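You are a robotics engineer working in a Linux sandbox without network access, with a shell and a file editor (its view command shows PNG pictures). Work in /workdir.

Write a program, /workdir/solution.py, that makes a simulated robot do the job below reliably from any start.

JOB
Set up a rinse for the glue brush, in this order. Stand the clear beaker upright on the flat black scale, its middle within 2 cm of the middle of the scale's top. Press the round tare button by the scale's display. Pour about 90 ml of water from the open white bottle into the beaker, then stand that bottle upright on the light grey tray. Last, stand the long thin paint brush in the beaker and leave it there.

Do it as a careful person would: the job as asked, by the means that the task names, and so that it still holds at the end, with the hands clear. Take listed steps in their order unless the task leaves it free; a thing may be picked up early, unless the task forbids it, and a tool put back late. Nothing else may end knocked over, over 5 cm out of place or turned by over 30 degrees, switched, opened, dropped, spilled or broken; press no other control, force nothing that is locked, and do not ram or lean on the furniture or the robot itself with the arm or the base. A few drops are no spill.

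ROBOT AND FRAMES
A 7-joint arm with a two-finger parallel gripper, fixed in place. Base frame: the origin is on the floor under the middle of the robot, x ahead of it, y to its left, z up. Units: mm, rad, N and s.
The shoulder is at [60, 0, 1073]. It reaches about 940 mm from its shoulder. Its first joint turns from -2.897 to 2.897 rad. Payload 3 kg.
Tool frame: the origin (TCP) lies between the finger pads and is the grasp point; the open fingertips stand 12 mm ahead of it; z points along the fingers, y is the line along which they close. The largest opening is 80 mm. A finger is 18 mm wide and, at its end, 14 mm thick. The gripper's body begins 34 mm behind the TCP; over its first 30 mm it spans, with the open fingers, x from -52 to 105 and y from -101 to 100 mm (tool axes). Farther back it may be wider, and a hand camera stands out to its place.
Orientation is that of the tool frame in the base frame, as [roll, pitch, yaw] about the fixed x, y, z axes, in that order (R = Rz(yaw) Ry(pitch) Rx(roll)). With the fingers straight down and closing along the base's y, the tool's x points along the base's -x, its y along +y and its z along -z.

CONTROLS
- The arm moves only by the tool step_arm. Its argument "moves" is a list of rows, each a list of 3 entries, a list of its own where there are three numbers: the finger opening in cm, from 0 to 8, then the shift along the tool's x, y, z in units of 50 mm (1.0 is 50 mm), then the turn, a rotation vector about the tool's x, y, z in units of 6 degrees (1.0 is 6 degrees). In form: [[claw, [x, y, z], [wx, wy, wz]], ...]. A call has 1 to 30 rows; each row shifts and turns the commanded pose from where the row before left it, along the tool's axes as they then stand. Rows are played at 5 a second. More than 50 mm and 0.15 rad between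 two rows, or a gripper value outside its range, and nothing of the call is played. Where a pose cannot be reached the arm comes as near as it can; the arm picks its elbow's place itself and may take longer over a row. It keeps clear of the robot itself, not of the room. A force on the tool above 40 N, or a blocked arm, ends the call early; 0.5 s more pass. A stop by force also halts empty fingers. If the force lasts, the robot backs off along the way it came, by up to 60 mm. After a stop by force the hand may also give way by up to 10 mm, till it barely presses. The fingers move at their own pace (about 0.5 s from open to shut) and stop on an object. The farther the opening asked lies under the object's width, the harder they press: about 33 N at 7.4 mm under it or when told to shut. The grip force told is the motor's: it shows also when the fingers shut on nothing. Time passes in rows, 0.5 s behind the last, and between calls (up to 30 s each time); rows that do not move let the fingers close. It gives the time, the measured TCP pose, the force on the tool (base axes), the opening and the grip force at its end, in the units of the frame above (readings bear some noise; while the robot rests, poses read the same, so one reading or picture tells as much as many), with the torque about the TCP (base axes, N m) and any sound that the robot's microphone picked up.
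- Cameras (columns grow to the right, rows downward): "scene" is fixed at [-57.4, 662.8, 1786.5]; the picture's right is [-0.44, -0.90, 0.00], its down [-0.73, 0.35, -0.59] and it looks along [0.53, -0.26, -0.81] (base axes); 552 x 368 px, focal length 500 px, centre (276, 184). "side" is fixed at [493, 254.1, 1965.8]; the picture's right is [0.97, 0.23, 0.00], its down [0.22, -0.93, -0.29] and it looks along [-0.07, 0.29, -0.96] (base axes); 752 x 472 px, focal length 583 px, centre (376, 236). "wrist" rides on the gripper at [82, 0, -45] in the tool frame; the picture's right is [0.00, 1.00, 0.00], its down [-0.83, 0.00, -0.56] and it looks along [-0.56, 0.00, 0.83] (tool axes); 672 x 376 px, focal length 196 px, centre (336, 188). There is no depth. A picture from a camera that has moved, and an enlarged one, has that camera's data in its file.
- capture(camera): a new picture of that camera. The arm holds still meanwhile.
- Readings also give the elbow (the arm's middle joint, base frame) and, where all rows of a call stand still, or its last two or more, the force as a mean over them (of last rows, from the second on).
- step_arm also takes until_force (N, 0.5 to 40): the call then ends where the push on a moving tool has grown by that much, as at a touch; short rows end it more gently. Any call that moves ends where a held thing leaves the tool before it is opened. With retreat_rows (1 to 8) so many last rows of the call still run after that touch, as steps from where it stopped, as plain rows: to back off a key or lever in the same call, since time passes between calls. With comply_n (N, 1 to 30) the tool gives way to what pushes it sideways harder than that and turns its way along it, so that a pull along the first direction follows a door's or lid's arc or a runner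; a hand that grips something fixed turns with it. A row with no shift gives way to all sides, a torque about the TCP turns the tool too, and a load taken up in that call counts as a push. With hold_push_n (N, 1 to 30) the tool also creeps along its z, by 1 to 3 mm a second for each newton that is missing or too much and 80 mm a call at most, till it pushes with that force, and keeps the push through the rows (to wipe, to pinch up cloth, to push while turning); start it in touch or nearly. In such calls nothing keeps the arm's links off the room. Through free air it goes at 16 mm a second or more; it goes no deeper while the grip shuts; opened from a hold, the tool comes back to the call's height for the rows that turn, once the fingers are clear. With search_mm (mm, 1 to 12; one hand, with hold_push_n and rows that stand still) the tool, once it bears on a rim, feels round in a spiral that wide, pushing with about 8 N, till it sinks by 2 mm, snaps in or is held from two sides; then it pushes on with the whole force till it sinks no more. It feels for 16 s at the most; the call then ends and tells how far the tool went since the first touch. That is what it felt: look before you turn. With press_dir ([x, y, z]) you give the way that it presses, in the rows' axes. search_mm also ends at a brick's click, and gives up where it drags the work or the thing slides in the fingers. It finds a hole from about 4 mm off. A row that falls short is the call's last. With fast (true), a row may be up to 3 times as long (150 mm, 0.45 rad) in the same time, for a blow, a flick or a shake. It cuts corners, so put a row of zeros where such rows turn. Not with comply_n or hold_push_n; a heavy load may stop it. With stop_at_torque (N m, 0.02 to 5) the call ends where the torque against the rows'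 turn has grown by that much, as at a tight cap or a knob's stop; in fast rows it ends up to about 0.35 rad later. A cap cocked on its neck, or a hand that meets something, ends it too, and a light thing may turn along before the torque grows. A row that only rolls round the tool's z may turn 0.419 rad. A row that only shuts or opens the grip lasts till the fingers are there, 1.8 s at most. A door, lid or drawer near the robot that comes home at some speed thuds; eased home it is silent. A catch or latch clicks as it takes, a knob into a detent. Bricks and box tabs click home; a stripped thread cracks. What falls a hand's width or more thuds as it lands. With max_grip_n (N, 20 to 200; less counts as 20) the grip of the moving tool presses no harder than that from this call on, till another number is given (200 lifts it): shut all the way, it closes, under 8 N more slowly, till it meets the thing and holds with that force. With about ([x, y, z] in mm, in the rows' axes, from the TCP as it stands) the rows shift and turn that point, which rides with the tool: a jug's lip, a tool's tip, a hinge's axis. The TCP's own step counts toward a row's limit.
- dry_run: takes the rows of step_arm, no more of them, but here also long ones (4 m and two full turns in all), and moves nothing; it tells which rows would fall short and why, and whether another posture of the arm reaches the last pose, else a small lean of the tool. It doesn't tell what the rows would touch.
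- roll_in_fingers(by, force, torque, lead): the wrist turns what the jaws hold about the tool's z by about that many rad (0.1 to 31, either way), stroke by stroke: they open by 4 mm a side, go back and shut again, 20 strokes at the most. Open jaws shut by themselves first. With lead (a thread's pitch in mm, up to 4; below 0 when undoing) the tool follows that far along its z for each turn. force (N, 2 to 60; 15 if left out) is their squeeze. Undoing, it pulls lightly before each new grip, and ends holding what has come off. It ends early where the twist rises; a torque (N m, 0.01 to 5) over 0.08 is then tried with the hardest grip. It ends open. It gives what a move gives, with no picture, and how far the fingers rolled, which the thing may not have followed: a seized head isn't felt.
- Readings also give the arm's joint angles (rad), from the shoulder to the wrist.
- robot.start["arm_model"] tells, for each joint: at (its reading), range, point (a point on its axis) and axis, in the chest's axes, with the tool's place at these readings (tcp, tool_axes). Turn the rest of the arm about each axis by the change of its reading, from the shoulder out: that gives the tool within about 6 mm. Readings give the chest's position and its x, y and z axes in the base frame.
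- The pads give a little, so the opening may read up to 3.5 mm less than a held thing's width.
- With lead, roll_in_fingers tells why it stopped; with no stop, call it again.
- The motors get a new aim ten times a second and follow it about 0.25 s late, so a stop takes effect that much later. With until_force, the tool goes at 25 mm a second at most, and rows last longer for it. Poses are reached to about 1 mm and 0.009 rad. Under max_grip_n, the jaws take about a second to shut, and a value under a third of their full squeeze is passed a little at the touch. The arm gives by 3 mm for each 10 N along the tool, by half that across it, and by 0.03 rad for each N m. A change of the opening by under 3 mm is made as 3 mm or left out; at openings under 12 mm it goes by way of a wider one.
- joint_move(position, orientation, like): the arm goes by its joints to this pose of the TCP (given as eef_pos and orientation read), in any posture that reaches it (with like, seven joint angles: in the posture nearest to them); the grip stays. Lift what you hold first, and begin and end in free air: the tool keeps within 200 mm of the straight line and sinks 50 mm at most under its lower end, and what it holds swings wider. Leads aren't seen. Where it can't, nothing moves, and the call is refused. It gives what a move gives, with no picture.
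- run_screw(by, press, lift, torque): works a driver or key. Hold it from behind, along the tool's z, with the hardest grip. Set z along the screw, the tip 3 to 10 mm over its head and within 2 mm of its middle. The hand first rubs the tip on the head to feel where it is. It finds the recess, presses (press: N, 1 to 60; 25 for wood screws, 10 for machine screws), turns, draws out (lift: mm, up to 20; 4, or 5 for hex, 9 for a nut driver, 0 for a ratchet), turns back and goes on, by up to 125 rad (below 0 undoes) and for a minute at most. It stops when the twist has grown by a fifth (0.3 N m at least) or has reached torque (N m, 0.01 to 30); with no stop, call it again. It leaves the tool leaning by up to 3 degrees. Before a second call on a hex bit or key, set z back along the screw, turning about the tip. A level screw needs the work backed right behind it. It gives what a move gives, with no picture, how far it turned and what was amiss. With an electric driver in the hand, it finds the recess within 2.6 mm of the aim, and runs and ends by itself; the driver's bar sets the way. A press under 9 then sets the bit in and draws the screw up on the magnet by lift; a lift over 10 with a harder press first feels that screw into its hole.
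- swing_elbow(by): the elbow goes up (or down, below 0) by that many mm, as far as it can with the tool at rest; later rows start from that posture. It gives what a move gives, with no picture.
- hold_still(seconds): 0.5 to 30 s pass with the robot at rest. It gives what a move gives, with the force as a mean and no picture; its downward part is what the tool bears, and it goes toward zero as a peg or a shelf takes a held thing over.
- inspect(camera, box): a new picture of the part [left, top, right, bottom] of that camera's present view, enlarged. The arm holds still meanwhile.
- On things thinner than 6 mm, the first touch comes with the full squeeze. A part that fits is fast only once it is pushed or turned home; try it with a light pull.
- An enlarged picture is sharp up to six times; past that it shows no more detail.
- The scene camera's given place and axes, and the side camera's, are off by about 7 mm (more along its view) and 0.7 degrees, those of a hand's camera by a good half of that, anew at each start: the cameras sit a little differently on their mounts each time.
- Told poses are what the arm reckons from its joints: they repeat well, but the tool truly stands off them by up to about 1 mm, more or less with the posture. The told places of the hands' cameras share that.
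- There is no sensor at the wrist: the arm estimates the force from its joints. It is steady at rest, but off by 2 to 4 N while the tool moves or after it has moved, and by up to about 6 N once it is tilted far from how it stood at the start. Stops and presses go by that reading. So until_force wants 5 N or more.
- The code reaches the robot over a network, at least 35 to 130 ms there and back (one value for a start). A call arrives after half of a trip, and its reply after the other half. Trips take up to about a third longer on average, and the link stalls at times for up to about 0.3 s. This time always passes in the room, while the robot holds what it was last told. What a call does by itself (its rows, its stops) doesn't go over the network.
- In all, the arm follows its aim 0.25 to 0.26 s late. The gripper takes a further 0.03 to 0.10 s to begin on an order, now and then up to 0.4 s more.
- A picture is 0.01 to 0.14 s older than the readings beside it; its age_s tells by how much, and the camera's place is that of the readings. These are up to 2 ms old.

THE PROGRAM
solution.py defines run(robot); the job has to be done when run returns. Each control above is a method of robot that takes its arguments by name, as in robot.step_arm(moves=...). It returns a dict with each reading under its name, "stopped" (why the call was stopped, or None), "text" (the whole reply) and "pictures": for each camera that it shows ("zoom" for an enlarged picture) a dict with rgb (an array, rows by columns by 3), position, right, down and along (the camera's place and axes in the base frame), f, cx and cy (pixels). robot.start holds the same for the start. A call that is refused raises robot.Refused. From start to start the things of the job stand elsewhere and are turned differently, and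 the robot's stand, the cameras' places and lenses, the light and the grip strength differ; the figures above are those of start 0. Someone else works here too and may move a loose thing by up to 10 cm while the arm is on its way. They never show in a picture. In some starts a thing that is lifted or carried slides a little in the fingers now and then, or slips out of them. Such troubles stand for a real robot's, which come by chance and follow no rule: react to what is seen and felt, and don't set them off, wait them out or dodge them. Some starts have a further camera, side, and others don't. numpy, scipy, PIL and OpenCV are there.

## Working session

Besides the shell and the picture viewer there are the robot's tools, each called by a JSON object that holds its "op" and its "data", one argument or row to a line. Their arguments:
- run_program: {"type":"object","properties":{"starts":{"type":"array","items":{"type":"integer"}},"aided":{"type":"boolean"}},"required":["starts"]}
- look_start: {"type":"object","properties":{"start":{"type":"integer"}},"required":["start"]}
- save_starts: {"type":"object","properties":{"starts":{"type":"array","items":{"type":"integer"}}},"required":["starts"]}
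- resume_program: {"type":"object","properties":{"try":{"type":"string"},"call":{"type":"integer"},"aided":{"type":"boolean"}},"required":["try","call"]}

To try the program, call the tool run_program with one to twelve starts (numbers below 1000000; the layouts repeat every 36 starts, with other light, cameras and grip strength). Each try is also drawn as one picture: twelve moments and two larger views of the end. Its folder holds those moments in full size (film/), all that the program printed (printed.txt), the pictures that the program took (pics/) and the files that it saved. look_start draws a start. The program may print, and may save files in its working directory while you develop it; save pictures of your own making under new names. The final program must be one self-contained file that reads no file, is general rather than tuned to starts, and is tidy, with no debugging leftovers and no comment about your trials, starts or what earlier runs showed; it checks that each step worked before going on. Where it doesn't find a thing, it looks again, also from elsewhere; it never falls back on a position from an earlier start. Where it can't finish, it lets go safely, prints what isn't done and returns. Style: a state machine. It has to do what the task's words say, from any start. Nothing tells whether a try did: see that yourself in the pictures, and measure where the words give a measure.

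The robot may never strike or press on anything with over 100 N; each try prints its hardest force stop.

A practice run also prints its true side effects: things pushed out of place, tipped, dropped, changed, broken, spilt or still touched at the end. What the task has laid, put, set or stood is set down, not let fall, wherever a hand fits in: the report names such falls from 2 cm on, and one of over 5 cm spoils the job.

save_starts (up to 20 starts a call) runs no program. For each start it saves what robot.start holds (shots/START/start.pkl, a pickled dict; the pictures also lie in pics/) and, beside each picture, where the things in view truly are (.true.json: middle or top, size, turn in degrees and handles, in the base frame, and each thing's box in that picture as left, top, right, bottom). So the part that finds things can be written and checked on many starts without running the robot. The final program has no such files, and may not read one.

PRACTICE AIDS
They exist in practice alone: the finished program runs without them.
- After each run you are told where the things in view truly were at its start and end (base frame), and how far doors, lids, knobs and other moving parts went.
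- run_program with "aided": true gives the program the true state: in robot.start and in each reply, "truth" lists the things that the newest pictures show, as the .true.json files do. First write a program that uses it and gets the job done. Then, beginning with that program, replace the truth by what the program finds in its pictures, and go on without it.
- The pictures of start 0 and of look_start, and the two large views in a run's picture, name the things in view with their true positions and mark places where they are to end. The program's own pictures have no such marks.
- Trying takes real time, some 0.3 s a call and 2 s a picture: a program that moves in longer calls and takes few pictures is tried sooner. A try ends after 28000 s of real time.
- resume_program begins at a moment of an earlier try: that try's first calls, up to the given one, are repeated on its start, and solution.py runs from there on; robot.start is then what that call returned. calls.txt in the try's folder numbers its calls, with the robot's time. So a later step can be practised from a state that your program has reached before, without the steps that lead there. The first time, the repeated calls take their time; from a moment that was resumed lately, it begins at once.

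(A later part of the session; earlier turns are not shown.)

View /workdir/dev/out.png

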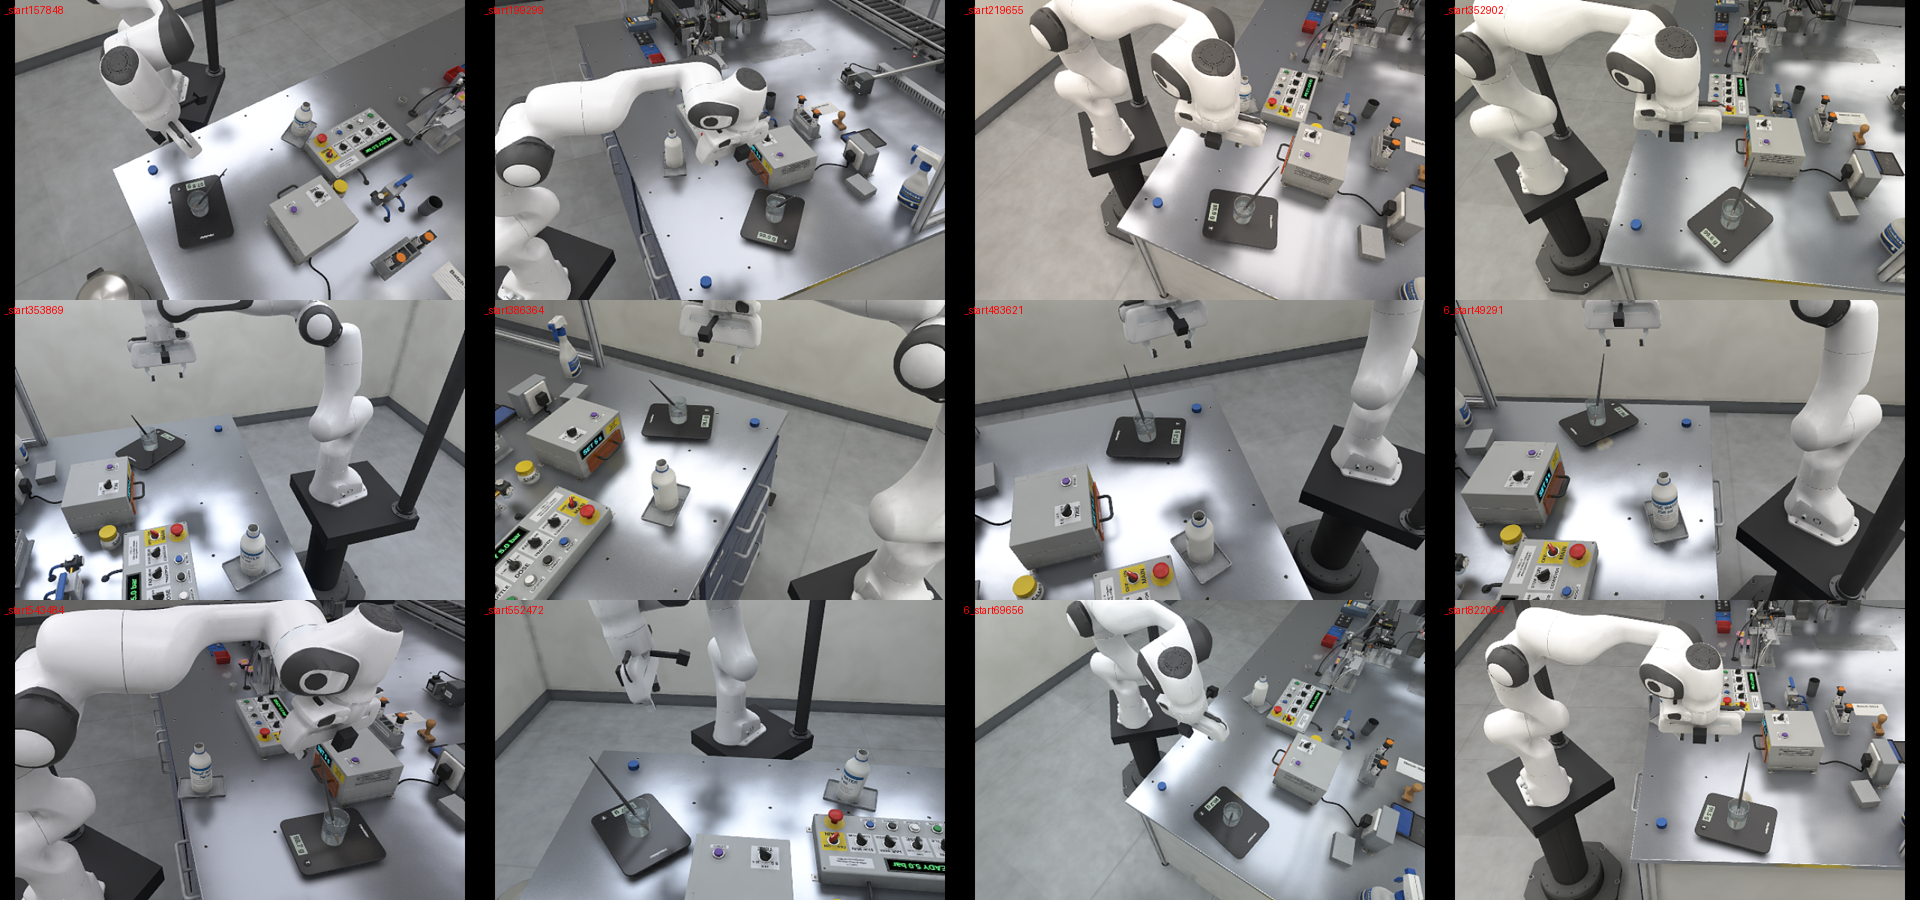

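```bash
cd /workdir && sed -n 380,460p runs/026_start552472/calls.txt | awk '{printf "%s %s %s; ", $1,$2,$4}'; echo; ls runs/026_start552472/pics | grep png | tail -50 | tr '\n' ' '; echo; wc -l src/*.py; grep -n "def \|^class " src/g*.py src/f*.py
```

```text
380 386.5 step_arm; 381 386.5 capture; 382 387.8 step_arm; 383 387.8 capture; 384 389.1 step_arm; 385 389.1 capture; 386 390.4 step_arm; 387 390.4 capture; 388 391.7 step_arm; 389 391.7 capture; 390 393.0 step_arm; 391 393.0 capture; 392 394.3 step_arm; 393 394.3 capture; 394 395.6 step_arm; 395 395.6 capture; 396 396.8 step_arm; 397 396.9 capture; 398 398.2 step_arm; 399 398.3 capture; 400 399.6 step_arm; 401 399.6 capture; 402 400.5 step_arm; 403 400.6 capture; 404 401.8 step_arm; 405 401.9 capture; 406 403.1 step_arm; 407 403.1 capture; 408 404.3 step_arm; 409 404.3 capture; 410 405.5 step_arm; 411 405.6 capture; 412 406.8 step_arm; 413 406.8 capture; 414 407.6 step_arm; 415 407.7 capture; 416 408.9 step_arm; 417 408.9 capture; 418 409.9 step_arm; 419 409.9 capture; 420 413.8 step_arm; 421 415.1 step_arm; 422 416.3 step_arm; 423 418.0 step_arm; 424 420.0 step_arm; 425 424.7 joint_move; 426 425.9 step_arm; 427 425.9 capture; 428 428.4 joint_move; 429 429.3 step_arm; 430 429.4 capture; 431 431.7 joint_move; 432 432.6 step_arm; 433 432.7 capture; 434 437.1 joint_move; 435 438.1 step_arm; 436 438.1 capture; 437 440.4 joint_move; 438 441.4 step_arm; 439 441.4 capture; 440 443.7 joint_move; 441 444.6 step_arm; 442 444.7 capture; 443 449.5 joint_move; 444 450.5 step_arm; 445 450.5 capture; 446 452.9 step_arm; 447 453.0 capture; 448 456.3 step_arm; 449 456.4 capture; 450 459.2 step_arm; 451 459.3 capture; 452 461.7 step_arm; 453 465.6 joint_move; 454 466.5 step_arm; 455 466.6 capture; 456 468.9 joint_move; 457 469.8 step_arm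; 458 469.9 capture; 459 472.1 joint_move; 460 473.1 step_arm; 
437_wrist.png 439_wrist.png 441_wrist.png 443_wrist.png 445_wrist.png 447_wrist.png 449_wrist.png 451_wrist.png 453_wrist.png 455_wrist.png 464_wrist.png 467_wrist.png 470_wrist.png 474_wrist.png 477_wrist.png 480_wrist.png 483_wrist.png 485_wrist.png 487_wrist.png 489_wrist.png 494_wrist.png 497_wrist.png 500_wrist.png 503_wrist.png 505_wrist.png 507_wrist.png 510_wrist.png 514_wrist.png 517_wrist.png 520_wrist.png 523_wrist.png 525_wrist.png 527_wrist.png 530_wrist.png 534_wrist.png 537_wrist.png 540_wrist.png 543_wrist.png 545_wrist.png 547_wrist.png 549_wrist.png 553_wrist.png 555_wrist.png 559_wrist.png 563_wrist.png 566_wrist.png 569_wrist.png 573_wrist.png 576_wrist.png 579_wrist.png 
  136 src/a_head.py
   80 src/b_things.py
  204 src/c_plan.py
   77 src/d_hand.py
  152 src/e1_view.py
  207 src/e2_match.py
   46 src/e3_display.py
   45 src/e4_eye.py
  154 src/f_ways.py
  134 src/g1_things.py
  218 src/g2_worker.py
  232 src/g3_job.py
 1685 total
src/g1_things.py:8:class Things:
src/g1_things.py:11:    def __init__(self):
src/g1_things.py:16:    def top_of(self, support):
src/g1_things.py:19:    def stands_on(self, name, support):
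src/g1_things.py:25:    def is_tilted(self, name):
src/g1_things.py:28:    def on_bench(self, poses, margin):
src/g1_things.py:33:    def possible(self, name, support, poses):
src/g1_things.py:43:    def unexplained(self, name, view):
src/g1_things.py:48:    def best_match(self, name, views, centre, reach):
src/g1_things.py:68:    def own_match(self, name, views):
src/g1_things.py:78:    def leaning_brush(self, views):
src/g1_things.py:85:    def find(self, name, views, centre, reach):
src/g1_things.py:92:    def locate(self, name, views):
src/g1_things.py:104:    def confirm(self, name, view, is_target):
src/g1_things.py:123:    def free_spots(self, name, near):
src/g2_worker.py:4:class Hold:
src/g2_worker.py:10:    def is_firm(self, width):
src/g2_worker.py:14:    def has_swivelled(self, view, tool):
src/g2_worker.py:22:    def swivel_by_mouth(self, view, tool):
src/g2_worker.py:30:    def swivel_by_bristles(self, view, tool):
src/g2_worker.py:38:class Worker:
src/g2_worker.py:41:    def __init__(self, robot):
src/g2_worker.py:50:    def held_place(self):
src/g2_worker.py:53:    def here(self):
src/g2_worker.py:56:    def bearing(self, point):
src/g2_worker.py:59:    def bench_point(self, bearing, distance):
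src/g2_worker.py:62:    def look_down(self, point, heading, tilt):
src/g2_worker.py:74:    def look_round(self, point):
src/g2_worker.py:91:    def check_hold(self):
src/g2_worker.py:100:    def watch(self, *targets):
src/g2_worker.py:106:    def rise(self):
src/g2_worker.py:119:    def swing(self, pose, joints, splits=2):
src/g2_worker.py:129:    def go_near(self, route, opening, *targets):
src/g2_worker.py:137:    def take(self, name, grasps, errand):
src/g2_worker.py:166:    def carry(self, places, look):
src/g2_worker.py:176:    def set_down(self, spots, look):
src/g2_worker.py:185:    def stand(self, support):
src/g2_worker.py:192:    def let_go(self, place):
src/g2_worker.py:200:    def put_aside(self):
src/g2_worker.py:204:    def release(self):
src/g3_job.py:11:class Job(Worker):
src/g3_job.py:14:    def __init__(self, robot):
src/g3_job.py:21:    def run(self):
src/g3_job.py:35:    def next_step(self):
src/g3_job.py:47:    def survey(self):
src/g3_job.py:69:    def take_beaker(self):
src/g3_job.py:74:    def place_beaker(self):
src/g3_job.py:78:    def tare(self):
src/g3_job.py:99:    def take_bottle(self):
src/g3_job.py:100:        def errand(routes):
src/g3_job.py:109:    def pour(self):
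src/g3_job.py:132:    def place_bottle(self):
src/g3_job.py:136:    def take_brush(self):
src/g3_job.py:140:    def place_brush(self):
src/g3_job.py:153:    def check(self):
src/g3_job.py:164:    def recover(self):
src/g3_job.py:183:    def give_up(self):
src/g3_job.py:199:    def tilt(self):
src/g3_job.py:202:    def tip(self, heading, tilt):
src/g3_job.py:207:    def trickle(self, heading):
src/g3_job.py:220:    def weigh(self, heading):
src/g3_job.py:231:def run(robot):
src/f_ways.py:14:def aloft(planner, poses):
src/f_ways.py:23:def carrying(name):
src/f_ways.py:27:def facing(place, tool):
src/f_ways.py:33:def beaker_grasps(beaker):
src/f_ways.py:44:def bottle_grasps(bottle):
src/f_ways.py:49:def brush_grasps(brush):
src/f_ways.py:57:def tare_presses(scale):
src/f_ways.py:64:def reach_for(planner, joints, grasps, drawbacks, leg):
src/f_ways.py:81:def take_off(routes, heights, leg):
src/f_ways.py:89:def set_on(routes, name, spots):
src/f_ways.py:100:def pour_poses(beaker, heading, tilt):
src/f_ways.py:107:def pour_from(routes, scale, beaker):
src/f_ways.py:118:def brush_poses(beaker, heading, lean, drawn):
src/f_ways.py:126:def lean_in(routes, beaker):
src/f_ways.py:138:def plan_pick(planner, joints, name, grasps, errand):
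```

```bash
cd /workdir && cat src/g*.py
```

```text
# ------------------------------------------------- knowing where things are

TOPS = {"bench": 0.0, "scale": SCALE_TOP, "tray": TRAY_FLOOR}
RESTS_ON = {"bench": ["bench"], "scale": ["bench"], "tray": ["bench"],
            "bottle": ["bench", "tray"], "beaker": ["bench", "scale"], "brush": ["bench"]}


class Things:
    """The places of the things that aren't in the hand."""

    def __init__(self):
        self.places = {}
        self.dropped = set()    # these may lie on anything
        self.alarms = Counter()

    def top_of(self, support):
        return shift(place_of(self.places[support]) + TOPS[support] * Z)

    def stands_on(self, name, support):
        if name not in self.places or support not in self.places:
            return False
        offset = place_of(self.places[name]) - place_of(self.top_of(support))
        return abs(offset[2]) < 2 and length(offset) < 15

    def is_tilted(self, name):
        return name in self.places and tilt_of(self.places[name]) > 0.7

    def on_bench(self, poses, margin):
        """Whether each of the poses is that far in from the bench's edges."""
        x, y, _ = place_of(inv(self.places["bench"]) @ poses).T
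        return (x < BENCH_END - margin) & (y > BENCH_FRONT + margin)

    def possible(self, name, support, poses):
        """Whether the thing can be in each of the poses: on that support, and not inside another thing."""
        if name == "bench" or "bench" not in self.places:
            return np.ones(len(poses), bool)
        middles, allowed = moved_balls(poses, np.zeros((1, 4))), self.on_bench(poses, 0)
        for other in self.places.keys() - {name} & {*TOPS, "bottle" if name == "beaker" else "bench"}:
            inside = gap_to_solids(middles, {other: self.places[other]}) <= 0
            allowed &= inside if other == support != "bench" else ~inside
        return allowed

    def unexplained(self, name, view):
        """The view without the edges of the other things."""
        return replace(view, claimed=tuple(posed(pose, outline_in(view, SHAPES[other], pose))
                                           for other, pose in self.places.items() if other != name))

    def best_match(self, name, views, centre, reach):
        """The place within reach of the centre where the thing matches best, and the score."""
        views = [self.unexplained(name, view) for view in views]
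        found = [NO_MATCH]
        for support in TOPS if name in self.dropped else RESTS_ON[name]:
            if support == "bench":
                middle, span = np.r_[centre[:2], BENCH_Z], reach
            elif support in self.places and length(place_of(self.top_of(support)) - centre) < reach + 100:
                middle, span = place_of(self.top_of(support)), 110
            else:
                continue
            allowed = partial(self.possible, name, support)
            found.append(search(SHAPES[name], views, middle, span, allowed))
            if name == "beaker" and name in self.dropped:
                pose, score = search(SHAPES["fallen beaker"], views, middle, span, allowed)
                found.append((pose @ ON_ITS_SIDE, score))
        if name == "brush" and name in self.dropped and "beaker" in self.places:
            found.append(self.leaning_brush(views))
        return max(found, key=score_of)

    def own_match(self, name, views):
        """The best match of the thing at the place that it had, and the score."""
        place = self.places[name]
        if not self.is_tilted(name):
            return fit(SHAPES[name], place, views)
        if name == "beaker":
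            pose, score = fit(SHAPES["fallen beaker"], place @ inv(ON_ITS_SIDE), views)
            return pose @ ON_ITS_SIDE, score
        return self.leaning_brush(views)

    def leaning_brush(self, views):
        """The best match of the brush as it leans in the beaker, any way round, and the score."""
        shape = SHAPES["brush"]
        poses = brush_poses(self.places["beaker"], *grid(turns(360, 3), deg(np.arange(24, 39, 1.5))), 0)
        scores = np.concatenate([scores_of(shape, batch, views) for batch in np.split(poses, 24)])
        return max((fit(shape, pose, views) for pose in poses[np.argsort(-scores)[:5]]), key=score_of)

    def find(self, name, views, centre, reach):
        """Finds a thing whose place isn't known; tells whether it did."""
        place, score = self.best_match(name, views, centre, reach)
        if score > SHAPES[name].needed:
            self.places[name] = place
        return name in self.places

    def locate(self, name, views):
        """Finds the thing where it was or, if it clearly matches better there, nearby; tells whether it did."""
        shape, was = SHAPES[name], self.places[name]
        place, score = self.own_match(name, views)
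        if score < 1.6 * shape.needed:
            rival, rival_score = self.best_match(name, views, place_of(was), 130)
            if rival_score > max(shape.needed, 1.6 * score):
                place, score = rival, rival_score
        if score > shape.needed and differ(shape, place, was, 4):
            self.places[name] = place
        return score > shape.needed / 2

    def confirm(self, name, view, is_target):
        """Makes sure that the view doesn't show the thing elsewhere; a target close by must show where it was.

        A thing that keeps raising alarms is one that single views misjudge, and is left to the sense of touch.
        """
        shape, was = SHAPES[name], self.places[name]
        if self.alarms[name] >= 3 or not in_sight(shape, was, view):
            return
        closely = is_target and length(place_of(was) - place_of(view.pose)) < 330
        place, score = self.own_match(name, [view])
        if score < (1.6 if closely else 0.7) * shape.needed:
            rival, rival_score = self.best_match(name, [view], place_of(was), 115)
            if rival_score > max(shape.needed, 2 * score) and length(place_of(rival) - place_of(was)) < 120:
                place, score = rival, rival_score
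        slack = (7 if name in ROUND else 14) if closely else 30
        if differ(shape, place, was, slack) or (closely and score < shape.needed / 2):
            self.alarms[name] += 1
            raise Moved(name)

    def free_spots(self, name, near):
        """Some places on the bare bench for the thing, as near and with as much room round them as can be."""
        spots = shift(level_grid(place_of(near), 11, 45, BENCH_Z).reshape(-1, 3)) @ turn(Z, yaw_of(near))
        others = {other: place for other, place in self.places.items() if other != name}
        room = gap_to_solids(moved_balls(spots, BALLS[name]), others)
        order = np.argsort(length(place_of(spots) - place_of(near)) + 3 * np.maximum(70 - room, 0))
        free = ((room > 20) & self.on_bench(spots, 60))[order]
        if not free.any():
            raise Trouble("there is no free spot")
        return spots[order[free][:8]]


# ---------------------------------------------------------- handling things

@dataclass
class Hold:
    """A thing in the fingers."""
    name: str
    grip: np.ndarray        # its pose in the tool's frame
    width: float

    def is_firm(self, width):
        """Whether this opening of the fingers shows that they still have the thing by the same part."""
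        return width > self.width - min(4, self.width / 2)

    def has_swivelled(self, view, tool):
        """Whether the view shows that the thing has turned far between the fingers; the grip is then corrected."""
        judge = {"bottle": self.swivel_by_mouth, "brush": self.swivel_by_bristles}.get(self.name)
        grip = judge and judge(view, tool)
        if grip is not None:
            self.grip = grip
        return grip is not None

    def swivel_by_mouth(self, view, tool):
        angles, aside, sag = grid(np.arange(-22, 22.1, 0.5), np.arange(-1.5, 1.6, 0.5), np.arange(-5, 1.6, 0.7))
        grips = turn(Y, deg(angles)) @ slide(Y, aside) @ self.grip @ slide(Z, sag)
        match, clear = replace(view, screens=()).half.match(tool @ grips, SHAPES["bottle"].edges[0])
        scores = match.mean(1) / np.maximum(clear.mean(1), 0.6) - 0.005 * abs(angles) - 0.01 * abs(sag)
        best = scores.argmax()
        return grips[best] if abs(angles[best]) > 8 and scores[best] > 0.22 else None

    def swivel_by_bristles(self, view, tool):
        angles, along = grid(np.arange(-40, 41, 2), np.arange(-8, 9, 2))
        pivot = shift(apply(self.grip, [[inv(self.grip)[0, 3], 0, BRUSH_AXIS]])[0])
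        grips = pivot @ turn(Y, deg(angles)) @ inv(pivot) @ self.grip @ slide(X, along)
        scores = scores_of(SHAPES["brush"], tool @ grips, [view.half]) - 0.002 * abs(along)
        return grips[scores.argmax()] if scores.max() > max(0.25, scores[abs(angles) <= 4].max() + 0.05) else None


class Worker:
    """Takes, carries and sets down things, with an eye on them all the way."""

    def __init__(self, robot):
        self.hand = Hand(robot)
        self.eye = Eye(robot, self.hand)
        self.things = Things()
        self.places = self.things.places
        self.planner = Planner(Arm(robot.start), self.places)
        self.hold = None

    @property
    def held_place(self):
        return self.hand.aim @ self.hold.grip

    def here(self):
        return self.planner.from_here(self.hand.joints, self.hand.aim, self.hold.grip if self.hold else np.eye(4))

    def bearing(self, point):
        return np.arctan2(*(point - self.planner.arm.shoulder)[1::-1])

    def bench_point(self, bearing, distance):
        return np.r_[self.planner.arm.shoulder[:2] + distance * as_pairs(np.exp(1j * bearing)), BENCH_Z]

    def look_down(self, point, heading, tilt):
        """A view, as it is told, from high over the point; none if the arm can't get there."""
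        self.rise()
        goal = aloft(self.planner, shift(point) @ hand_axes(self.bearing(point) + np.pi + heading, tilt))
        try:
            route = self.planner.from_anywhere(goal[None], self.hand.joints)[0].best()
            self.swing(goal, route.first[0])
        except Trouble:
            return []
        self.hand.grip(OPEN)
        return [self.eye.snap()]

    def look_round(self, point):
        """Looks at the point from several sides, for lost things and at those near it; tells which don't show."""
        views = [view.corrected(self.eye.correction) for heading, tilt in ((70, 15), (0, 5), (-70, 15))
                 for view in self.look_down(point, deg(heading), deg(tilt))]
        if not views:
            raise Trouble("the hand can't get a view from above")
        missing = set()
        for name in RESTS_ON:
            if name not in self.places:
                found = self.things.find(name, views, point, 250)
            else:
                near = name != "bench" and length((place_of(self.places[name]) - point)[:2]) < 220
                found = not near or self.things.locate(name, views)
            if not found:
                missing.add(name)
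        return missing

    def check_hold(self):
        """Makes sure that the thing is still held, and how; gives the view past it."""
        view = self.eye.look()
        if not self.hold.is_firm(self.hand.width):
            raise Trouble(f"the {self.hold.name} has slipped")
        if self.hold.has_swivelled(view, self.hand.pose):
            raise Swivelled(f"the {self.hold.name} has swivelled in the fingers")
        return view.behind(apply(self.held_place, SHAPES[self.hold.name].hull))

    def watch(self, *targets):
        """Takes a look, and makes sure of all that it shows."""
        view = self.check_hold() if self.hold else self.eye.look()
        for name in [name for name in self.places if name != "bench"]:
            self.things.confirm(name, view, name in targets)

    def rise(self):
        """Takes the empty hand back or up, and on to where it can swing freely."""
        if self.hand.aim[2, 3] < TRAVEL_Z - 10:
            leg = Leg(self.hand.opening)
            routes, back, up = self.here().fork([0.0, 60.0], [0.0, 40.0, 90.0])
            routes = routes.to(raised(backed(routes.last, back), up), leg.touching("top", *SOLIDS))
            routes = routes.to(aloft(self.planner, routes.last), leg)
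            poses = routes.poses[np.lexsort((-routes.gap, np.isinf(routes.effort), routes.cost))[0]]
            if not self.hand.run(poses[1:], 35, 0.13):
                if self.hand.reading["stopped"]:
                    raise Trouble("the hand met something on its way up")
                self.swing(aloft(self.planner, self.hand.aim), self.hand.joints)

    def swing(self, pose, joints, splits=2):
        """Goes by the joints to the pose, in that posture; where the arm finds no way, by way of half way there."""
        if self.hand.swing_to(pose, joints):
            return
        if not splits:
            raise Trouble("the arm finds no way there")
        half = (self.hand.joints + joints) / 2
        self.swing(raised(self.planner.arm.forward(half[None])[0][0], 20), half, splits - 1)
        self.swing(pose, joints, splits - 1)

    def go_near(self, route, opening, *targets):
        """Goes to the route's stand-off by the targets."""
        self.swing(route.poses[0, 0], route.first[0])
        self.hand.grip(opening)
        self.watch(*targets)
        self.hand.move(route.poses[0, 1])
        self.watch(*targets)

    def take(self, name, grasps, errand):
        """Grips the thing in a way that lets the errand be done with it or, failing that, lets it be put aside."""
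        self.rise()
        plan = partial(plan_pick, self.planner, self.hand.joints, name, grasps)
        try:
            route = plan(errand)
        except Trouble:
            route = plan(lambda routes: set_on(routes, name, self.things.free_spots(name, self.places[name])))
        stand_off, grasp = route.poses[0, 1:3]
        relative = inv(self.places[name]) @ grasp
        if name == "brush":
            relative = raised(relative, -min(self.places[name][2, 3] - BENCH_Z, 9))
        self.go_near(route, OPENINGS[name], name)
        for share in (0.45, 0.0):
            goal = shift(share * (place_of(stand_off) - place_of(grasp))) @ self.places[name] @ relative
            if self.hand.feel(goal, 12, mm=5):
                if name != "brush" or share or length(place_of(goal) - place_of(self.hand.aim)) > 15:
                    raise Trouble(f"the hand met something on its way to the {name}")
            self.watch(name)
        self.hand.grip(SHUT)
        if abs(self.hand.width - WIDTHS[name]) > min(4.5, 0.6 * WIDTHS[name]):
            self.hand.grip(OPENINGS[name])
            raise Moved(name)
        place, tool = self.places.pop(name), self.hand.pose
        grip = inv(tool) @ (facing(place, tool) if name in ROUND else place)
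        grip[1, 3] = 0      # the fingers have centred it
        self.hold = Hold(name, grip, self.hand.width)
        self.things.dropped.discard(name)

    def carry(self, places, look):
        """Carries the held thing through these poses in short stretches, with a look after each."""
        for place in places:
            arrived = not differ(SHAPES[self.hold.name], self.held_place, place, 2)
            while not arrived:
                steps = between(self.hand.aim, place @ inv(self.hold.grip), 15, 0.08)
                self.hand.move(*steps[:3])
                look()
                arrived = len(steps) <= 3

    def set_down(self, spots, look):
        """Carries the held thing over one of the spots, feels it down there and lets go."""
        name = self.hold.name
        *way, place, _ = set_on(self.here(), name, spots).best().places[0, 1:]
        self.carry([*way, raised(place, min(35, way[-1][2, 3] - place[2, 3]))], look)
        if not self.hand.feel(raised(place, -12) @ inv(self.hold.grip), 6):
            raise Trouble(f"the {name} met nothing to stand on")
        self.let_go(place if name == "brush" else shift(place_of(place)))

    def stand(self, support):
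        """Stands the held thing on the middle of the support."""
        name = self.hold.name
        self.set_down(self.things.top_of(support)[None], partial(self.watch, support))
        if not self.things.locate(name, [self.eye.look()]):
            raise Moved(name)

    def let_go(self, place):
        """Opens the fingers, which leaves the thing in this place, and draws back."""
        name, self.hold = self.hold.name, None
        self.places[name] = place
        self.hand.grip(OPENINGS[name])
        if not self.hand.run([backed(self.hand.aim, STAND_OFF)], 20, 0.13) and self.hand.reading["stopped"]:
            raise Trouble(f"the hand met something as it left the {name}")

    def put_aside(self):
        """Sets the held thing on a free spot of the bench."""
        self.set_down(self.things.free_spots(self.hold.name, self.held_place), self.check_hold)

    def release(self):
        """Lowers whatever is left between the fingers till it rests, and lets go; its place is then unknown."""
        name, place = self.hold.name, self.held_place
        self.hand.wait(1.0)
        if self.hand.width > 2:
            self.hand.feel(raised(self.hand.aim, BENCH_Z - lowest(moved_balls(place, BALLS[name])) - 5), 7, mm=2)
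        else:
            self.hand.run([raised(self.hand.aim, 40)], 20, 0.13)
        self.things.dropped.add(name)
        try:
            self.let_go(place)
        finally:
            del self.places[name]


# ------------------------------------------------------------------- the job

# Looks over the bench: bearing from the middle of things, heading from inward and tilt, all in degrees.
SURVEY_ROUNDS = [[(-22, 0, 15), (0, 80, 38), (22, -20, -8)], [(10, -80, 30), (0, 0, 10), (-15, 70, 5)],
                 [(35, 0, 20), (-35, -40, 20), (0, 130, 25)], [(60, 0, 15), (-60, 0, 15), (15, 40, 20)]]

# The bottle's tilts in degrees: no water runs at the first, and the other two bound the pour.
DRY_TILT, FIRST_TILT, LAST_TILT = 50.0, 60.0, 110.0


class Job(Worker):
    """The state machine. Each state is a method that checks its own work and returns the next state."""

    def __init__(self, robot):
        super().__init__(robot)
        self.tared = self.poured = False
        self.grams = 0.0            # of water in the beaker
        self.first_tilt = FIRST_TILT
        self.doubted = None         # the thing that the last trouble was about

    def run(self):
        state, visits = self.survey, Counter()
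        while state:
            visits[state] += 1
            if visits[state] > (20 if state == self.recover else 8):
                return self.give_up()
            try:
                state = state()
            except (Trouble, self.hand.robot.Refused) as trouble:
                print(f"{state.__name__}: {trouble}")
                self.doubted = getattr(trouble, "name", None)
                can_plan_anew = state == self.place_brush and isinstance(trouble, Swivelled)
                state = state if can_plan_anew else self.recover

    def next_step(self):
        """The state that carries on from how things stand."""
        if not self.things.stands_on("beaker", "scale"):
            return self.take_beaker
        if not self.tared:
            return self.tare
        if not (self.poured and self.things.stands_on("bottle", "tray")):
            return self.take_bottle
        return self.check if self.things.is_tilted("brush") else self.take_brush

    # ---- states

    def survey(self):
        """Looks over the bench, calibrates the hand camera on the way, and finds all things."""
        scene = self.eye.views["scene"].pose
        middle = self.bearing(place_of(scene) + scene[:3, 2] * (BENCH_Z - scene[2, 3]) / scene[2, 2])
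        told = []
        for number, looks in enumerate(SURVEY_ROUNDS):
            for aside, heading, tilt in looks:
                told += self.look_down(self.bench_point(middle + deg(aside), 570), deg(heading), deg(tilt))
            if len(told) < 2:
                continue
            centre = self.bench_point(middle, 600)
            self.eye.correction = calibrate(told, centre)
            views = [view.corrected(self.eye.correction) for view in told]
            self.places.clear()
            for name in RESTS_ON if number else ["bench", "scale"]:
                self.things.find(name, views, centre, 500)
            if len(self.places) == len(RESTS_ON):
                return self.next_step()
            if self.places:
                middle = np.mean([self.bearing(place_of(place)) for place in self.places.values()])
        raise Trouble("not found: " + ", ".join(name for name in RESTS_ON if name not in self.places))

    def take_beaker(self):
        self.take("beaker", beaker_grasps, lambda routes: set_on(routes, "beaker", self.things.top_of("scale")[None]))
        self.tared = self.tared and self.grams > 0
        return self.place_beaker

    def place_beaker(self):
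        self.stand("scale")
        return self.next_step()

    def tare(self):
        self.rise()
        scale = self.places["scale"]
        route = reach_for(self.planner, self.hand.joints, *tare_presses(scale), Leg(SHUT, "scale")).best()
        stand_off, press = route.poses[0, 1:]
        self.go_near(route, SHUT, "scale", "beaker")
        for goal in (shift(0.45 * (place_of(stand_off) - place_of(press))) @ press, raised(press, 10)):
            if self.hand.feel(goal, 12, mm=5):
                raise Trouble("the hand met something on its way to the tare button")
            self.watch("scale", "beaker")
        self.hand.feel(raised(press, -7), 7)
        self.hand.move(raised(press, 30), stand_off)
        grams = self.eye.grams(scale)
        if grams is None:
            self.look_down(place_of(scale), 0, deg(15))
            grams = self.eye.grams(scale)
        if grams is None or grams > 0.5:
            raise Trouble(f"the display shows {grams} after the tare")
        self.tared = True
        return self.next_step()

    def take_bottle(self):
        def errand(routes):
            if not self.poured:
                routes = pour_from(routes, self.places["scale"], self.places["beaker"])
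                routes = routes[np.argsort(routes.cost)[:8]]
            return set_on(routes, "bottle", self.things.top_of("tray")[None])

        self.take("bottle", bottle_grasps, errand)
        return self.place_bottle if self.poured else self.pour

    def pour(self):
        """Brings the bottle to the beaker, pours, and weighs once more with the bottle tipped back."""
        way = pour_from(self.here(), self.places["scale"], self.places["beaker"]).best().places[0, 1:]
        watch = partial(self.watch, "scale", "beaker")
        self.carry(way, watch)
        heading = yaw_of(way[-1])
        try:
            for tilt in (25, DRY_TILT, FIRST_TILT):
                self.tip(heading, tilt)
                watch()
            self.trickle(heading)
            self.tip(heading, DRY_TILT)
            self.hand.wait(1.0)
            self.grams = self.weigh(heading)
        finally:
            if self.hand.width > 5:
                self.tip(heading, 0)
        if self.grams < WANTED_GRAMS - 7:
            raise Trouble(f"there are only {self.grams} g in the beaker")
        print(f"poured {self.grams} g")
        self.poured = True
        return self.place_bottle

    def place_bottle(self):
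        self.stand("tray")
        return self.next_step()

    def take_brush(self):
        self.take("brush", brush_grasps, lambda routes: lean_in(routes, self.places["beaker"]))
        return self.place_brush

    def place_brush(self):
        """Turns the brush down over the beaker, dips it in to the floor and leans it on the rim."""
        way = lean_in(self.here(), self.places["beaker"]).best().places[0, 1:4]
        self.carry(way, partial(self.watch, "beaker"))
        poses = partial(brush_poses, self.places["beaker"], yaw_of(way[-1]))
        self.carry([poses(BRUSH_LEANS[0], drawn) for drawn in (115, 45)], self.check_hold)
        for lean in BRUSH_LEANS:
            if self.hand.feel(poses(lean, 0) @ inv(self.hold.grip), 7, mm=3):
                break
        self.things.dropped.add("brush")
        self.let_go(poses(BRUSH_LEANS[-1], 0))
        return self.check

    def check(self):
        """Looks at the finished work from above."""
        for names in (["bottle"], ["beaker", "brush"]):
            missing = self.look_round(place_of(self.places[names[0]])).intersection(names)
            if missing:
                raise Moved(min(missing))
        if self.next_step() != self.check:
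            return self.next_step()
        print("all done")
        return None

    def recover(self):
        """Empties the hand, and looks again where things are."""
        spots = [self.places[self.doubted]] if self.doubted in self.places else []
        if self.hold:
            name, spot = self.hold.name, self.held_place
            if self.hold.is_firm(self.hand.width):
                self.put_aside()
            else:
                self.release()
            spots.append(self.places.get(name, spot))
        if not self.places.keys() >= TOPS.keys():
            return self.survey
        for spot in spots or [self.places["scale"]]:
            missing = self.look_round(place_of(spot))
            if self.doubted in missing or missing - self.places.keys():
                self.things.dropped |= missing - TOPS.keys()
                return self.survey
        return self.next_step()

    def give_up(self):
        """Tells what is left, lets go and gets clear."""
        steps = {"the beaker on the scale": self.things.stands_on("beaker", "scale"), "the tare": self.tared,
                 "the water": self.poured, "the bottle on the tray": self.things.stands_on("bottle", "tray"),
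                 "the brush in the beaker": self.things.is_tilted("brush")}
        print("not done: " + (", ".join(step for step, done in steps.items() if not done) or "the last check"))
        for way_out in (self.put_aside, self.release):
            with suppress(Trouble):
                if self.hold:
                    way_out()
        with suppress(Trouble):
            self.rise()

    # ---- pouring

    @property
    def tilt(self):
        return np.degrees(tilt_of(self.held_place))

    def tip(self, heading, tilt):
        """Brings the bottle to this tilt, in degrees, with its lip over the beaker."""
        tilts = np.linspace(self.tilt, tilt, 2 + int(abs(tilt - self.tilt) / 4.5))[1:]
        self.hand.move(*pour_poses(self.places["beaker"], heading, deg(tilts)) @ inv(self.hold.grip), mm=15)

    def trickle(self, heading):
        """Tilts the bottle little by little, and ever less as the display nears the amount."""
        tilt = self.first_tilt
        while self.grams < WANTED_GRAMS - 2 and tilt < LAST_TILT:
            tilt += np.clip((WANTED_GRAMS - self.grams) / 32, 0.3, 2 if self.grams > 1 else 2.5)
            self.tip(heading, tilt)
            if self.grams < WANTED_GRAMS - 8:
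                self.hand.wait(0.5)
            self.check_hold()
            tilt = self.tilt
            self.first_tilt = max(self.first_tilt, tilt - 8)
            self.grams = max(self.grams, self.weigh(heading))

    def weigh(self, heading):
        """The grams in the beaker; where the display is hidden, the bottle is tipped back for a look."""
        for tilt in (None, *[tilt for tilt in (65, DRY_TILT, 25, 0) if tilt < self.tilt - 5]):
            if tilt is not None:
                self.tip(heading, tilt)
            grams = self.eye.grams(self.places["scale"])
            if grams is not None:
                return grams
        raise Moved("scale")


def run(robot):
    Job(robot).run()
```

```bash
cd /workdir && cat dev/mk.sh; cat dev/sh2.py; ls dev; python - <<'E'
from PIL import Image, ImageDraw
import glob
d='runs/026_start552472/pics/'
names=['464','467','470','474','477','480','483','485','487','489','553','555','559','563','566','569']
S=Image.new('RGB',(4*504,4*282))
for i,n in enumerate(names):
    im=Image.open(d+n+'_wrist.png').convert('RGB').resize((504,282))
    ImageDraw.Draw(im).text((4,4),n,fill=(255,0,0))
    S.paste(im,((i%4)*504,(i//4)*282))
S.save('dev/out.png')
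E
```

```text
cd /workdir; cat src/[a-g]*.py > solution.py; [ "$1" = final ] || cat dev/probe.py >> solution.py; python -c "import ast;ast.parse(open('solution.py').read())"; wc -l solution.py
"""sh2.py run:n ..."""
exec(open('dev/show.py').read().split("if __name__")[0])
ims=[];C={}
for a in sys.argv[1:]:
    r,n=a.split(':');P=C.setdefault(r,None) or load(r);C[r]=P;p=min(P,key=lambda q:abs(q['n']-int(n.rstrip('r'))));v=view(p)
    th=[(k,T,(0,255,0)) for k,T in p['places'].items() if k not in(p['held'],'bench')] if p['kind']=='wrist' else []
    if p['held'] and p['kind']=='wrist': th.append((p['held'],p['tool']@p['grip'],(255,0,0)))
    im=draw(v,[] if n.endswith('r') else th,672/v.rgb.shape[1]);cv2.putText(im,f"{r}:{p['n']}",(5,20),0,.6,(255,255,0),2);ims.append(im)
sheet(ims,min(2,len(ims)))
arm.py
b1.py
b2.py
b3.py
b4.py
b5.py
b6.py
base.py
bench.pkl
cal1.py
e1.py
e2.py
e3.py
e4.py
e5.py
e6.py
ed.py
final_a.py
h1.py
h2.py
mk.sh
mk4.py
mont.py
o1.py
o2.py
o3.py
out.png
p0.txt
p1.txt
probe.py
sab.py
sabmk.py
sh2.py
show.py
src_v1
sum.sh
t1.py
t10.py
t11.py
t12.py
t13.py
t14.py
t15.py
t16.py
t17.py
t18.py
t2.py
t3.py
t4.py
t5.py
t6.py
t7.py
t8.py
t9.py
tmp.py
v1.py
v10.py
v11.py
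v12.py
v13.py
v14.py
v15.py
v16.py
v17.py
v17_016_start1.pkl
v17_018_start0.pkl
v18.py
v19.py
v2.py
v20.py
v21.py
v22.py
v23.py
v3.py
v8.py
v9.py
vv.py
```

View /workdir/dev/out.png

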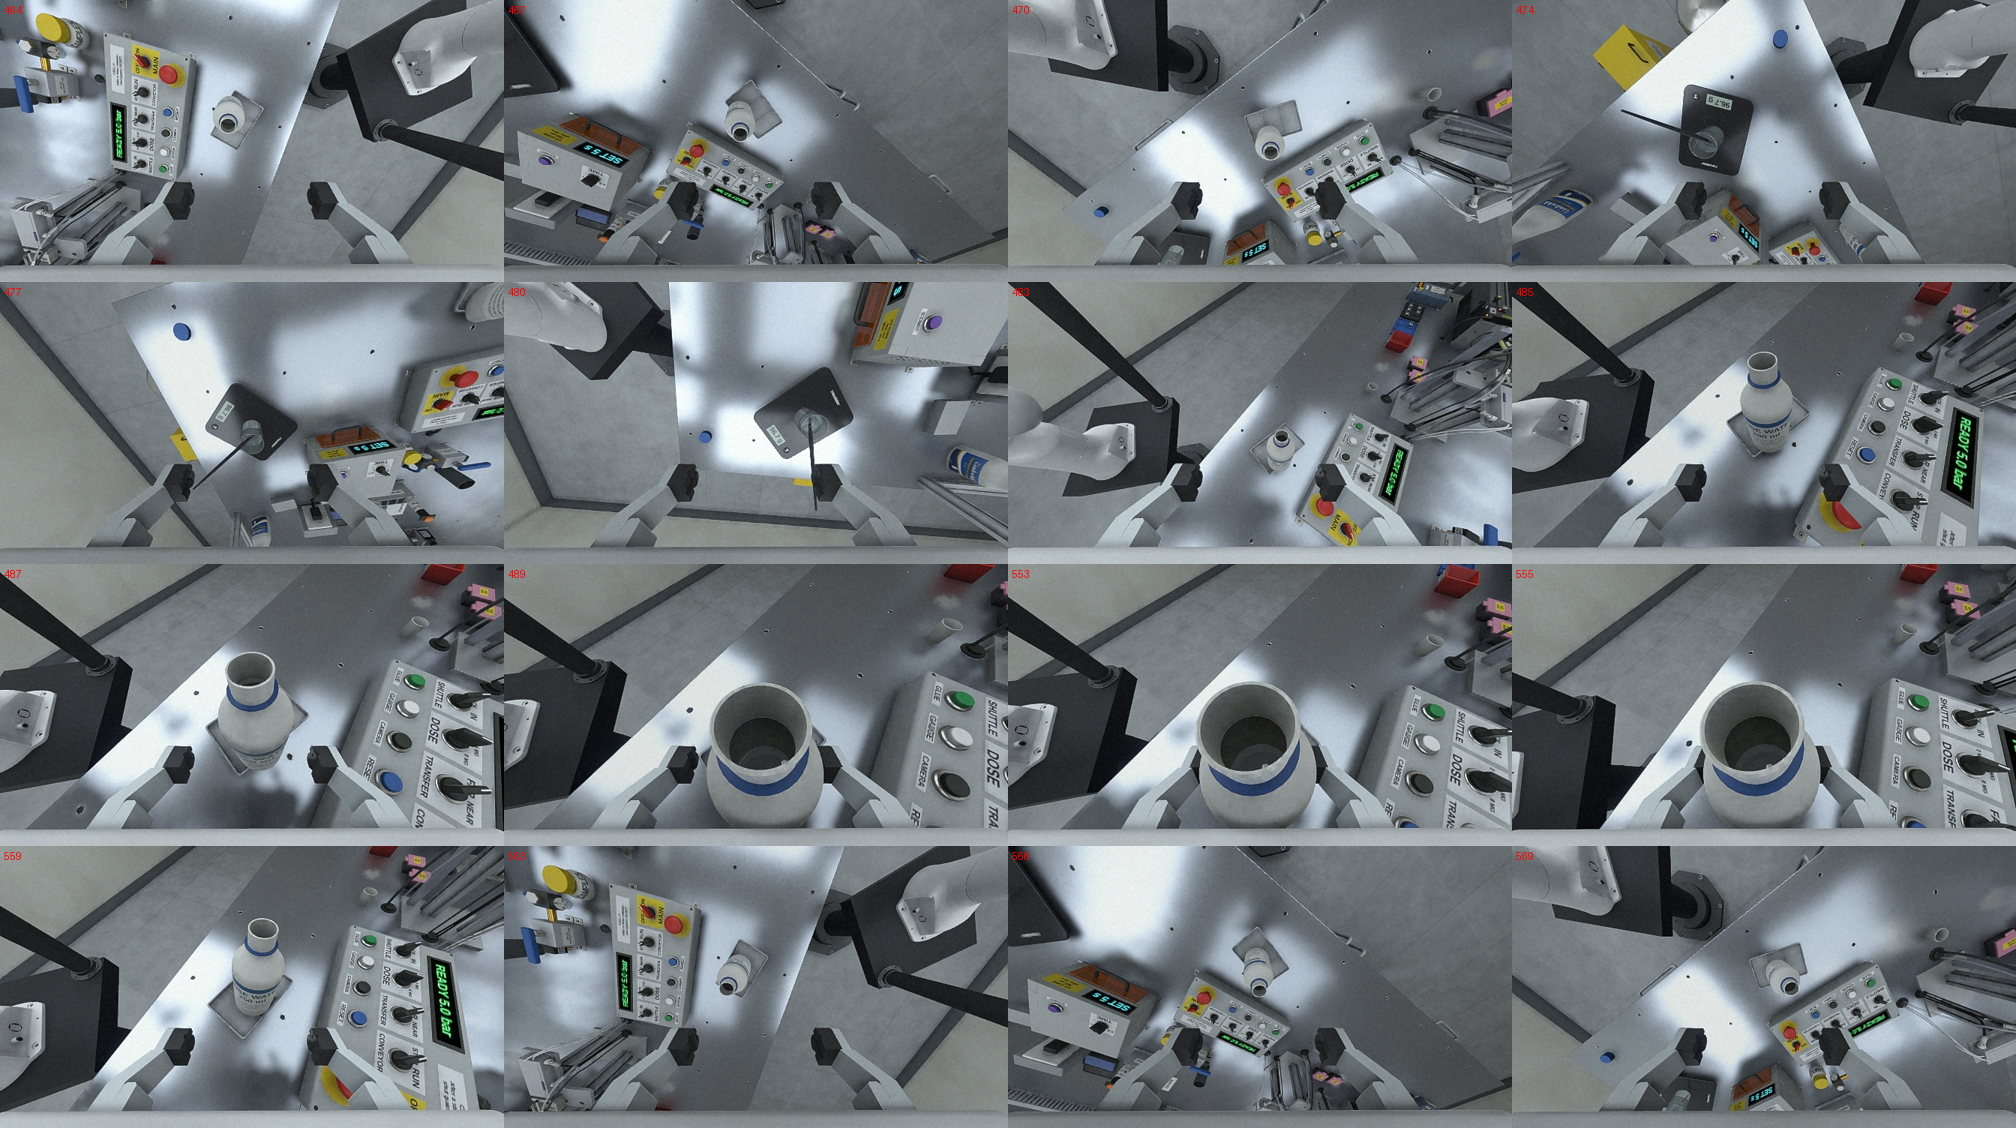

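```bash
cd /workdir && cat dev/probe.py; python - <<'E'
from PIL import Image, ImageDraw
import glob
d='runs/026_start552472/pics/'
L=[('464',315,155),('467',330,150),('470',355,175),('485',340,170),('563',315,160),('566',340,150),('569',365,160),('559',335,170)]
S=Image.new('RGB',(4*480,2*480))
for i,(n,x,y) in enumerate(L):
    r=80 if n in('485','559') else 60
    im=Image.open(d+n+'_wrist.png').convert('RGB').crop((x-r,y-r,x+r,y+r)).resize((480,480),Image.LANCZOS)
    ImageDraw.Draw(im).text((4,4),n,fill=(255,0,0))
    S.paste(im,((i%4)*480,(i//4)*480))
S.save('dev/out.png')
E
```

```text
# ---- development probes
import pickle, time, traceback
NM={'beaker':'beaker','scale':'bench scale','bottle':'rinse water bottle','tray':'parts tray','brush':'small paint brush'}
np.set_printoptions(precision=1, suppress=True, linewidth=200)
CEN={'beaker':37.5,'bottle':74,'brush':5}
class Spy:
    def __init__(s,robot): s.r=robot;s.start=robot.start;s.Refused=robot.Refused;s.T={};s.pics=[];s.calls=[];s.f=open('log.txt','w');s.t=0;s.n=0;s.job=None;s.last={};s.rel=None;s.see(robot.start)
    def log(s,*a): print(f'[{s.n} {s.t:.0f}s]',*a,file=s.f,flush=True)
    def held(s): return s.job.hold.name if s.job and s.job.hold else None
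    def see(s,r):
        for t in r.get('truth') or []:
            for k,n in NM.items():
                if t['name']==n:
                    o=s.T.get(k)
                    if o and s.job and k!=s.held() and length(np.subtract(o['centre'],t['centre']))>3 and s.last.get(k)!='held': s.log('TRUTH MOVED',k,o['centre'],o['yaw'],'->',t['centre'],t['yaw'],'tilt',t['tilt'])
                    s.T[k]=t;s.last[k]='held' if s.held()==k else ''
                    if s.held()==k and 'eef_pos' in r:
                        P=shift(r['eef_pos']);P[:3,:3]=Rotation.from_euler('xyz',r['orientation']).as_matrix()
                        rel=apply(inv(P),[t['centre']])[0]
                        if s.rel is None or s.rel[0] is not s.job.hold: s.rel=(s.job.hold,rel,rel)
                        elif length(rel-s.rel[2])>2.2: s.log('TRUE SLIDE',k,rel-s.rel[2],'total',rel-s.rel[1],'tilt',t['tilt'],'z',t['centre'][2],'w',r['gripper_width']);s.rel=(s.rel[0],s.rel[1],rel)
    def __getattr__(s,name):
        def call(**k):
            r=getattr(s.r,name)(**k);s.n+=1;s.t=r.get('t',s.t);s.see(r)
            s.calls.append(dict(n=s.n,name=name,t=s.t,state=s.state,held=s.held(),T=dict(s.T),**{q:r.get(q) for q in('eef_pos','orientation','contact_force','gripper_width','stopped','joint angles','text')}))
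            if r.get('stopped'): s.log('STOP',name,r['stopped'][:110],r['eef_pos'],r['contact_force'],r['gripper_width'])
            for l in r['text'].splitlines():
                if l.startswith('heard'): s.log(l)
            for c,p in (r.get('pictures') or {}).items():
                j=s.job;s.pics.append(dict(n=s.n,cam=k.get('camera'),kind=c,pic=dict(p,rgb=cv2.imencode('.png',p['rgb'])[1]) if c!='zoom' else dict(p,rgb=cv2.imencode('.jpg',p['rgb'])[1]),tool=j.hand.pose,width=j.hand.width,T=dict(s.T),state=s.state,held=s.held(),grip=j.hold.grip.copy() if j.hold else None,places=dict(j.places),corr=j.eye.correction))
            return r
        return call
def run(robot):
    global print
    spy=Spy(robot);spy.state='';job=Job(spy);spy.job=job;t0=time.process_time()
    import builtins
    def print(*a,**k):
        if 'file' in k: return builtins.print(*a,**k)
        builtins.print(*a);spy.log('PRINT',*a)
    def err(k):
        if k not in spy.T or k not in job.places: return ''
        t=spy.T[k];d=(np.degrees(yaw_of(job.places[k]))-t['yaw']+90)%180-90
        return f"{k} {apply(job.places[k],[[0,0,CEN.get(k,0)]])[0,:2]-t['centre'][:2]}"+('' if k in('beaker','bottle') else f' {d:.1f}')
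    def wrap(name):
        f=getattr(Job,name)
        def g(self,*a):
            spy.state=name;spy.log('STATE',name,f'cpu {time.process_time()-t0:.0f}');r=f(self,*a)
            if name in('survey','recover','check'): spy.log('  errs',*[err(k) for k in NM],'corr',place_of(self.eye.correction))
            return r
        g.__name__=name;setattr(Job,name,g)
    for n in 'survey take_beaker place_beaker tare take_bottle pour place_bottle take_brush place_brush check recover give_up'.split(): wrap(n)
    notes=[]
    def note(cls,fn,tag):
        F=getattr(cls,fn)
        def g(self,name,*a):
            r=F(self,name,*a);notes.append(f"{tag.format(name)}{r[1]:.2f}");return r
        setattr(cls,fn,g)
    note(Things,'own_match',' {} ');note(Things,'best_match','/')
    def logged(cls,fn,extra):
        F=getattr(cls,fn)
        def g(self,*a):
            notes.clear()
            try: return F(self,*a)
            finally: spy.log('  '+fn,''.join(notes),*extra(*a))
        setattr(cls,fn,g)
    logged(Worker,'watch',lambda *names:['|',*[err(k) for k in names]])
    logged(Things,'find',lambda name,*a:[name])
    L=Things.locate
    def locate(self,name,views):
        if len(views)==1: return L(self,name,views)
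        notes.clear();r=L(self,name,views);spy.log('  locate',''.join(notes),r);return r
    Things.locate=locate
    H=Hold.has_swivelled
    def follow(self,view,tool):
        g0=self.grip;res=H(self,view,tool)
        if self.grip is not g0:
            p=tool@self.grip;t=spy.T.get(self.name);ax=p[:3,0 if self.name=='brush' else 2]
            tl=np.degrees(np.arccos(np.clip(ax[2],-1,1)));tl=abs(tl-90) if self.name=='brush' else tl
            spy.log('  FOLLOWED',place_of(inv(g0))-place_of(inv(self.grip)),f"{np.degrees(length(rotation_between(g0,self.grip))):.1f}deg",f"err {apply(p,[[0,0,CEN[self.name]]])[0]-t['centre']} tilt {tl:.1f}/{t['tilt']}" if t else '')
        return res
    Hold.has_swivelled=follow
    G=Eye.grams
    def grams(self,sc):
        r=G(self,sc);spy.log('  grams',r,self.cameras[0],f"{job.tilt:.1f}" if job.hold else '');return r
    Eye.grams=grams
    SABOTAGE(job,spy)
    try: job.run()
    except Exception: spy.log(traceback.format_exc());raise
    finally: spy.log('END',f'cpu {time.process_time()-t0:.0f}');pickle.dump(spy.pics,open('out.pkl','wb'));pickle.dump(spy.calls,open('calls.pkl','wb'))
def SABOTAGE(job,spy): pass
```

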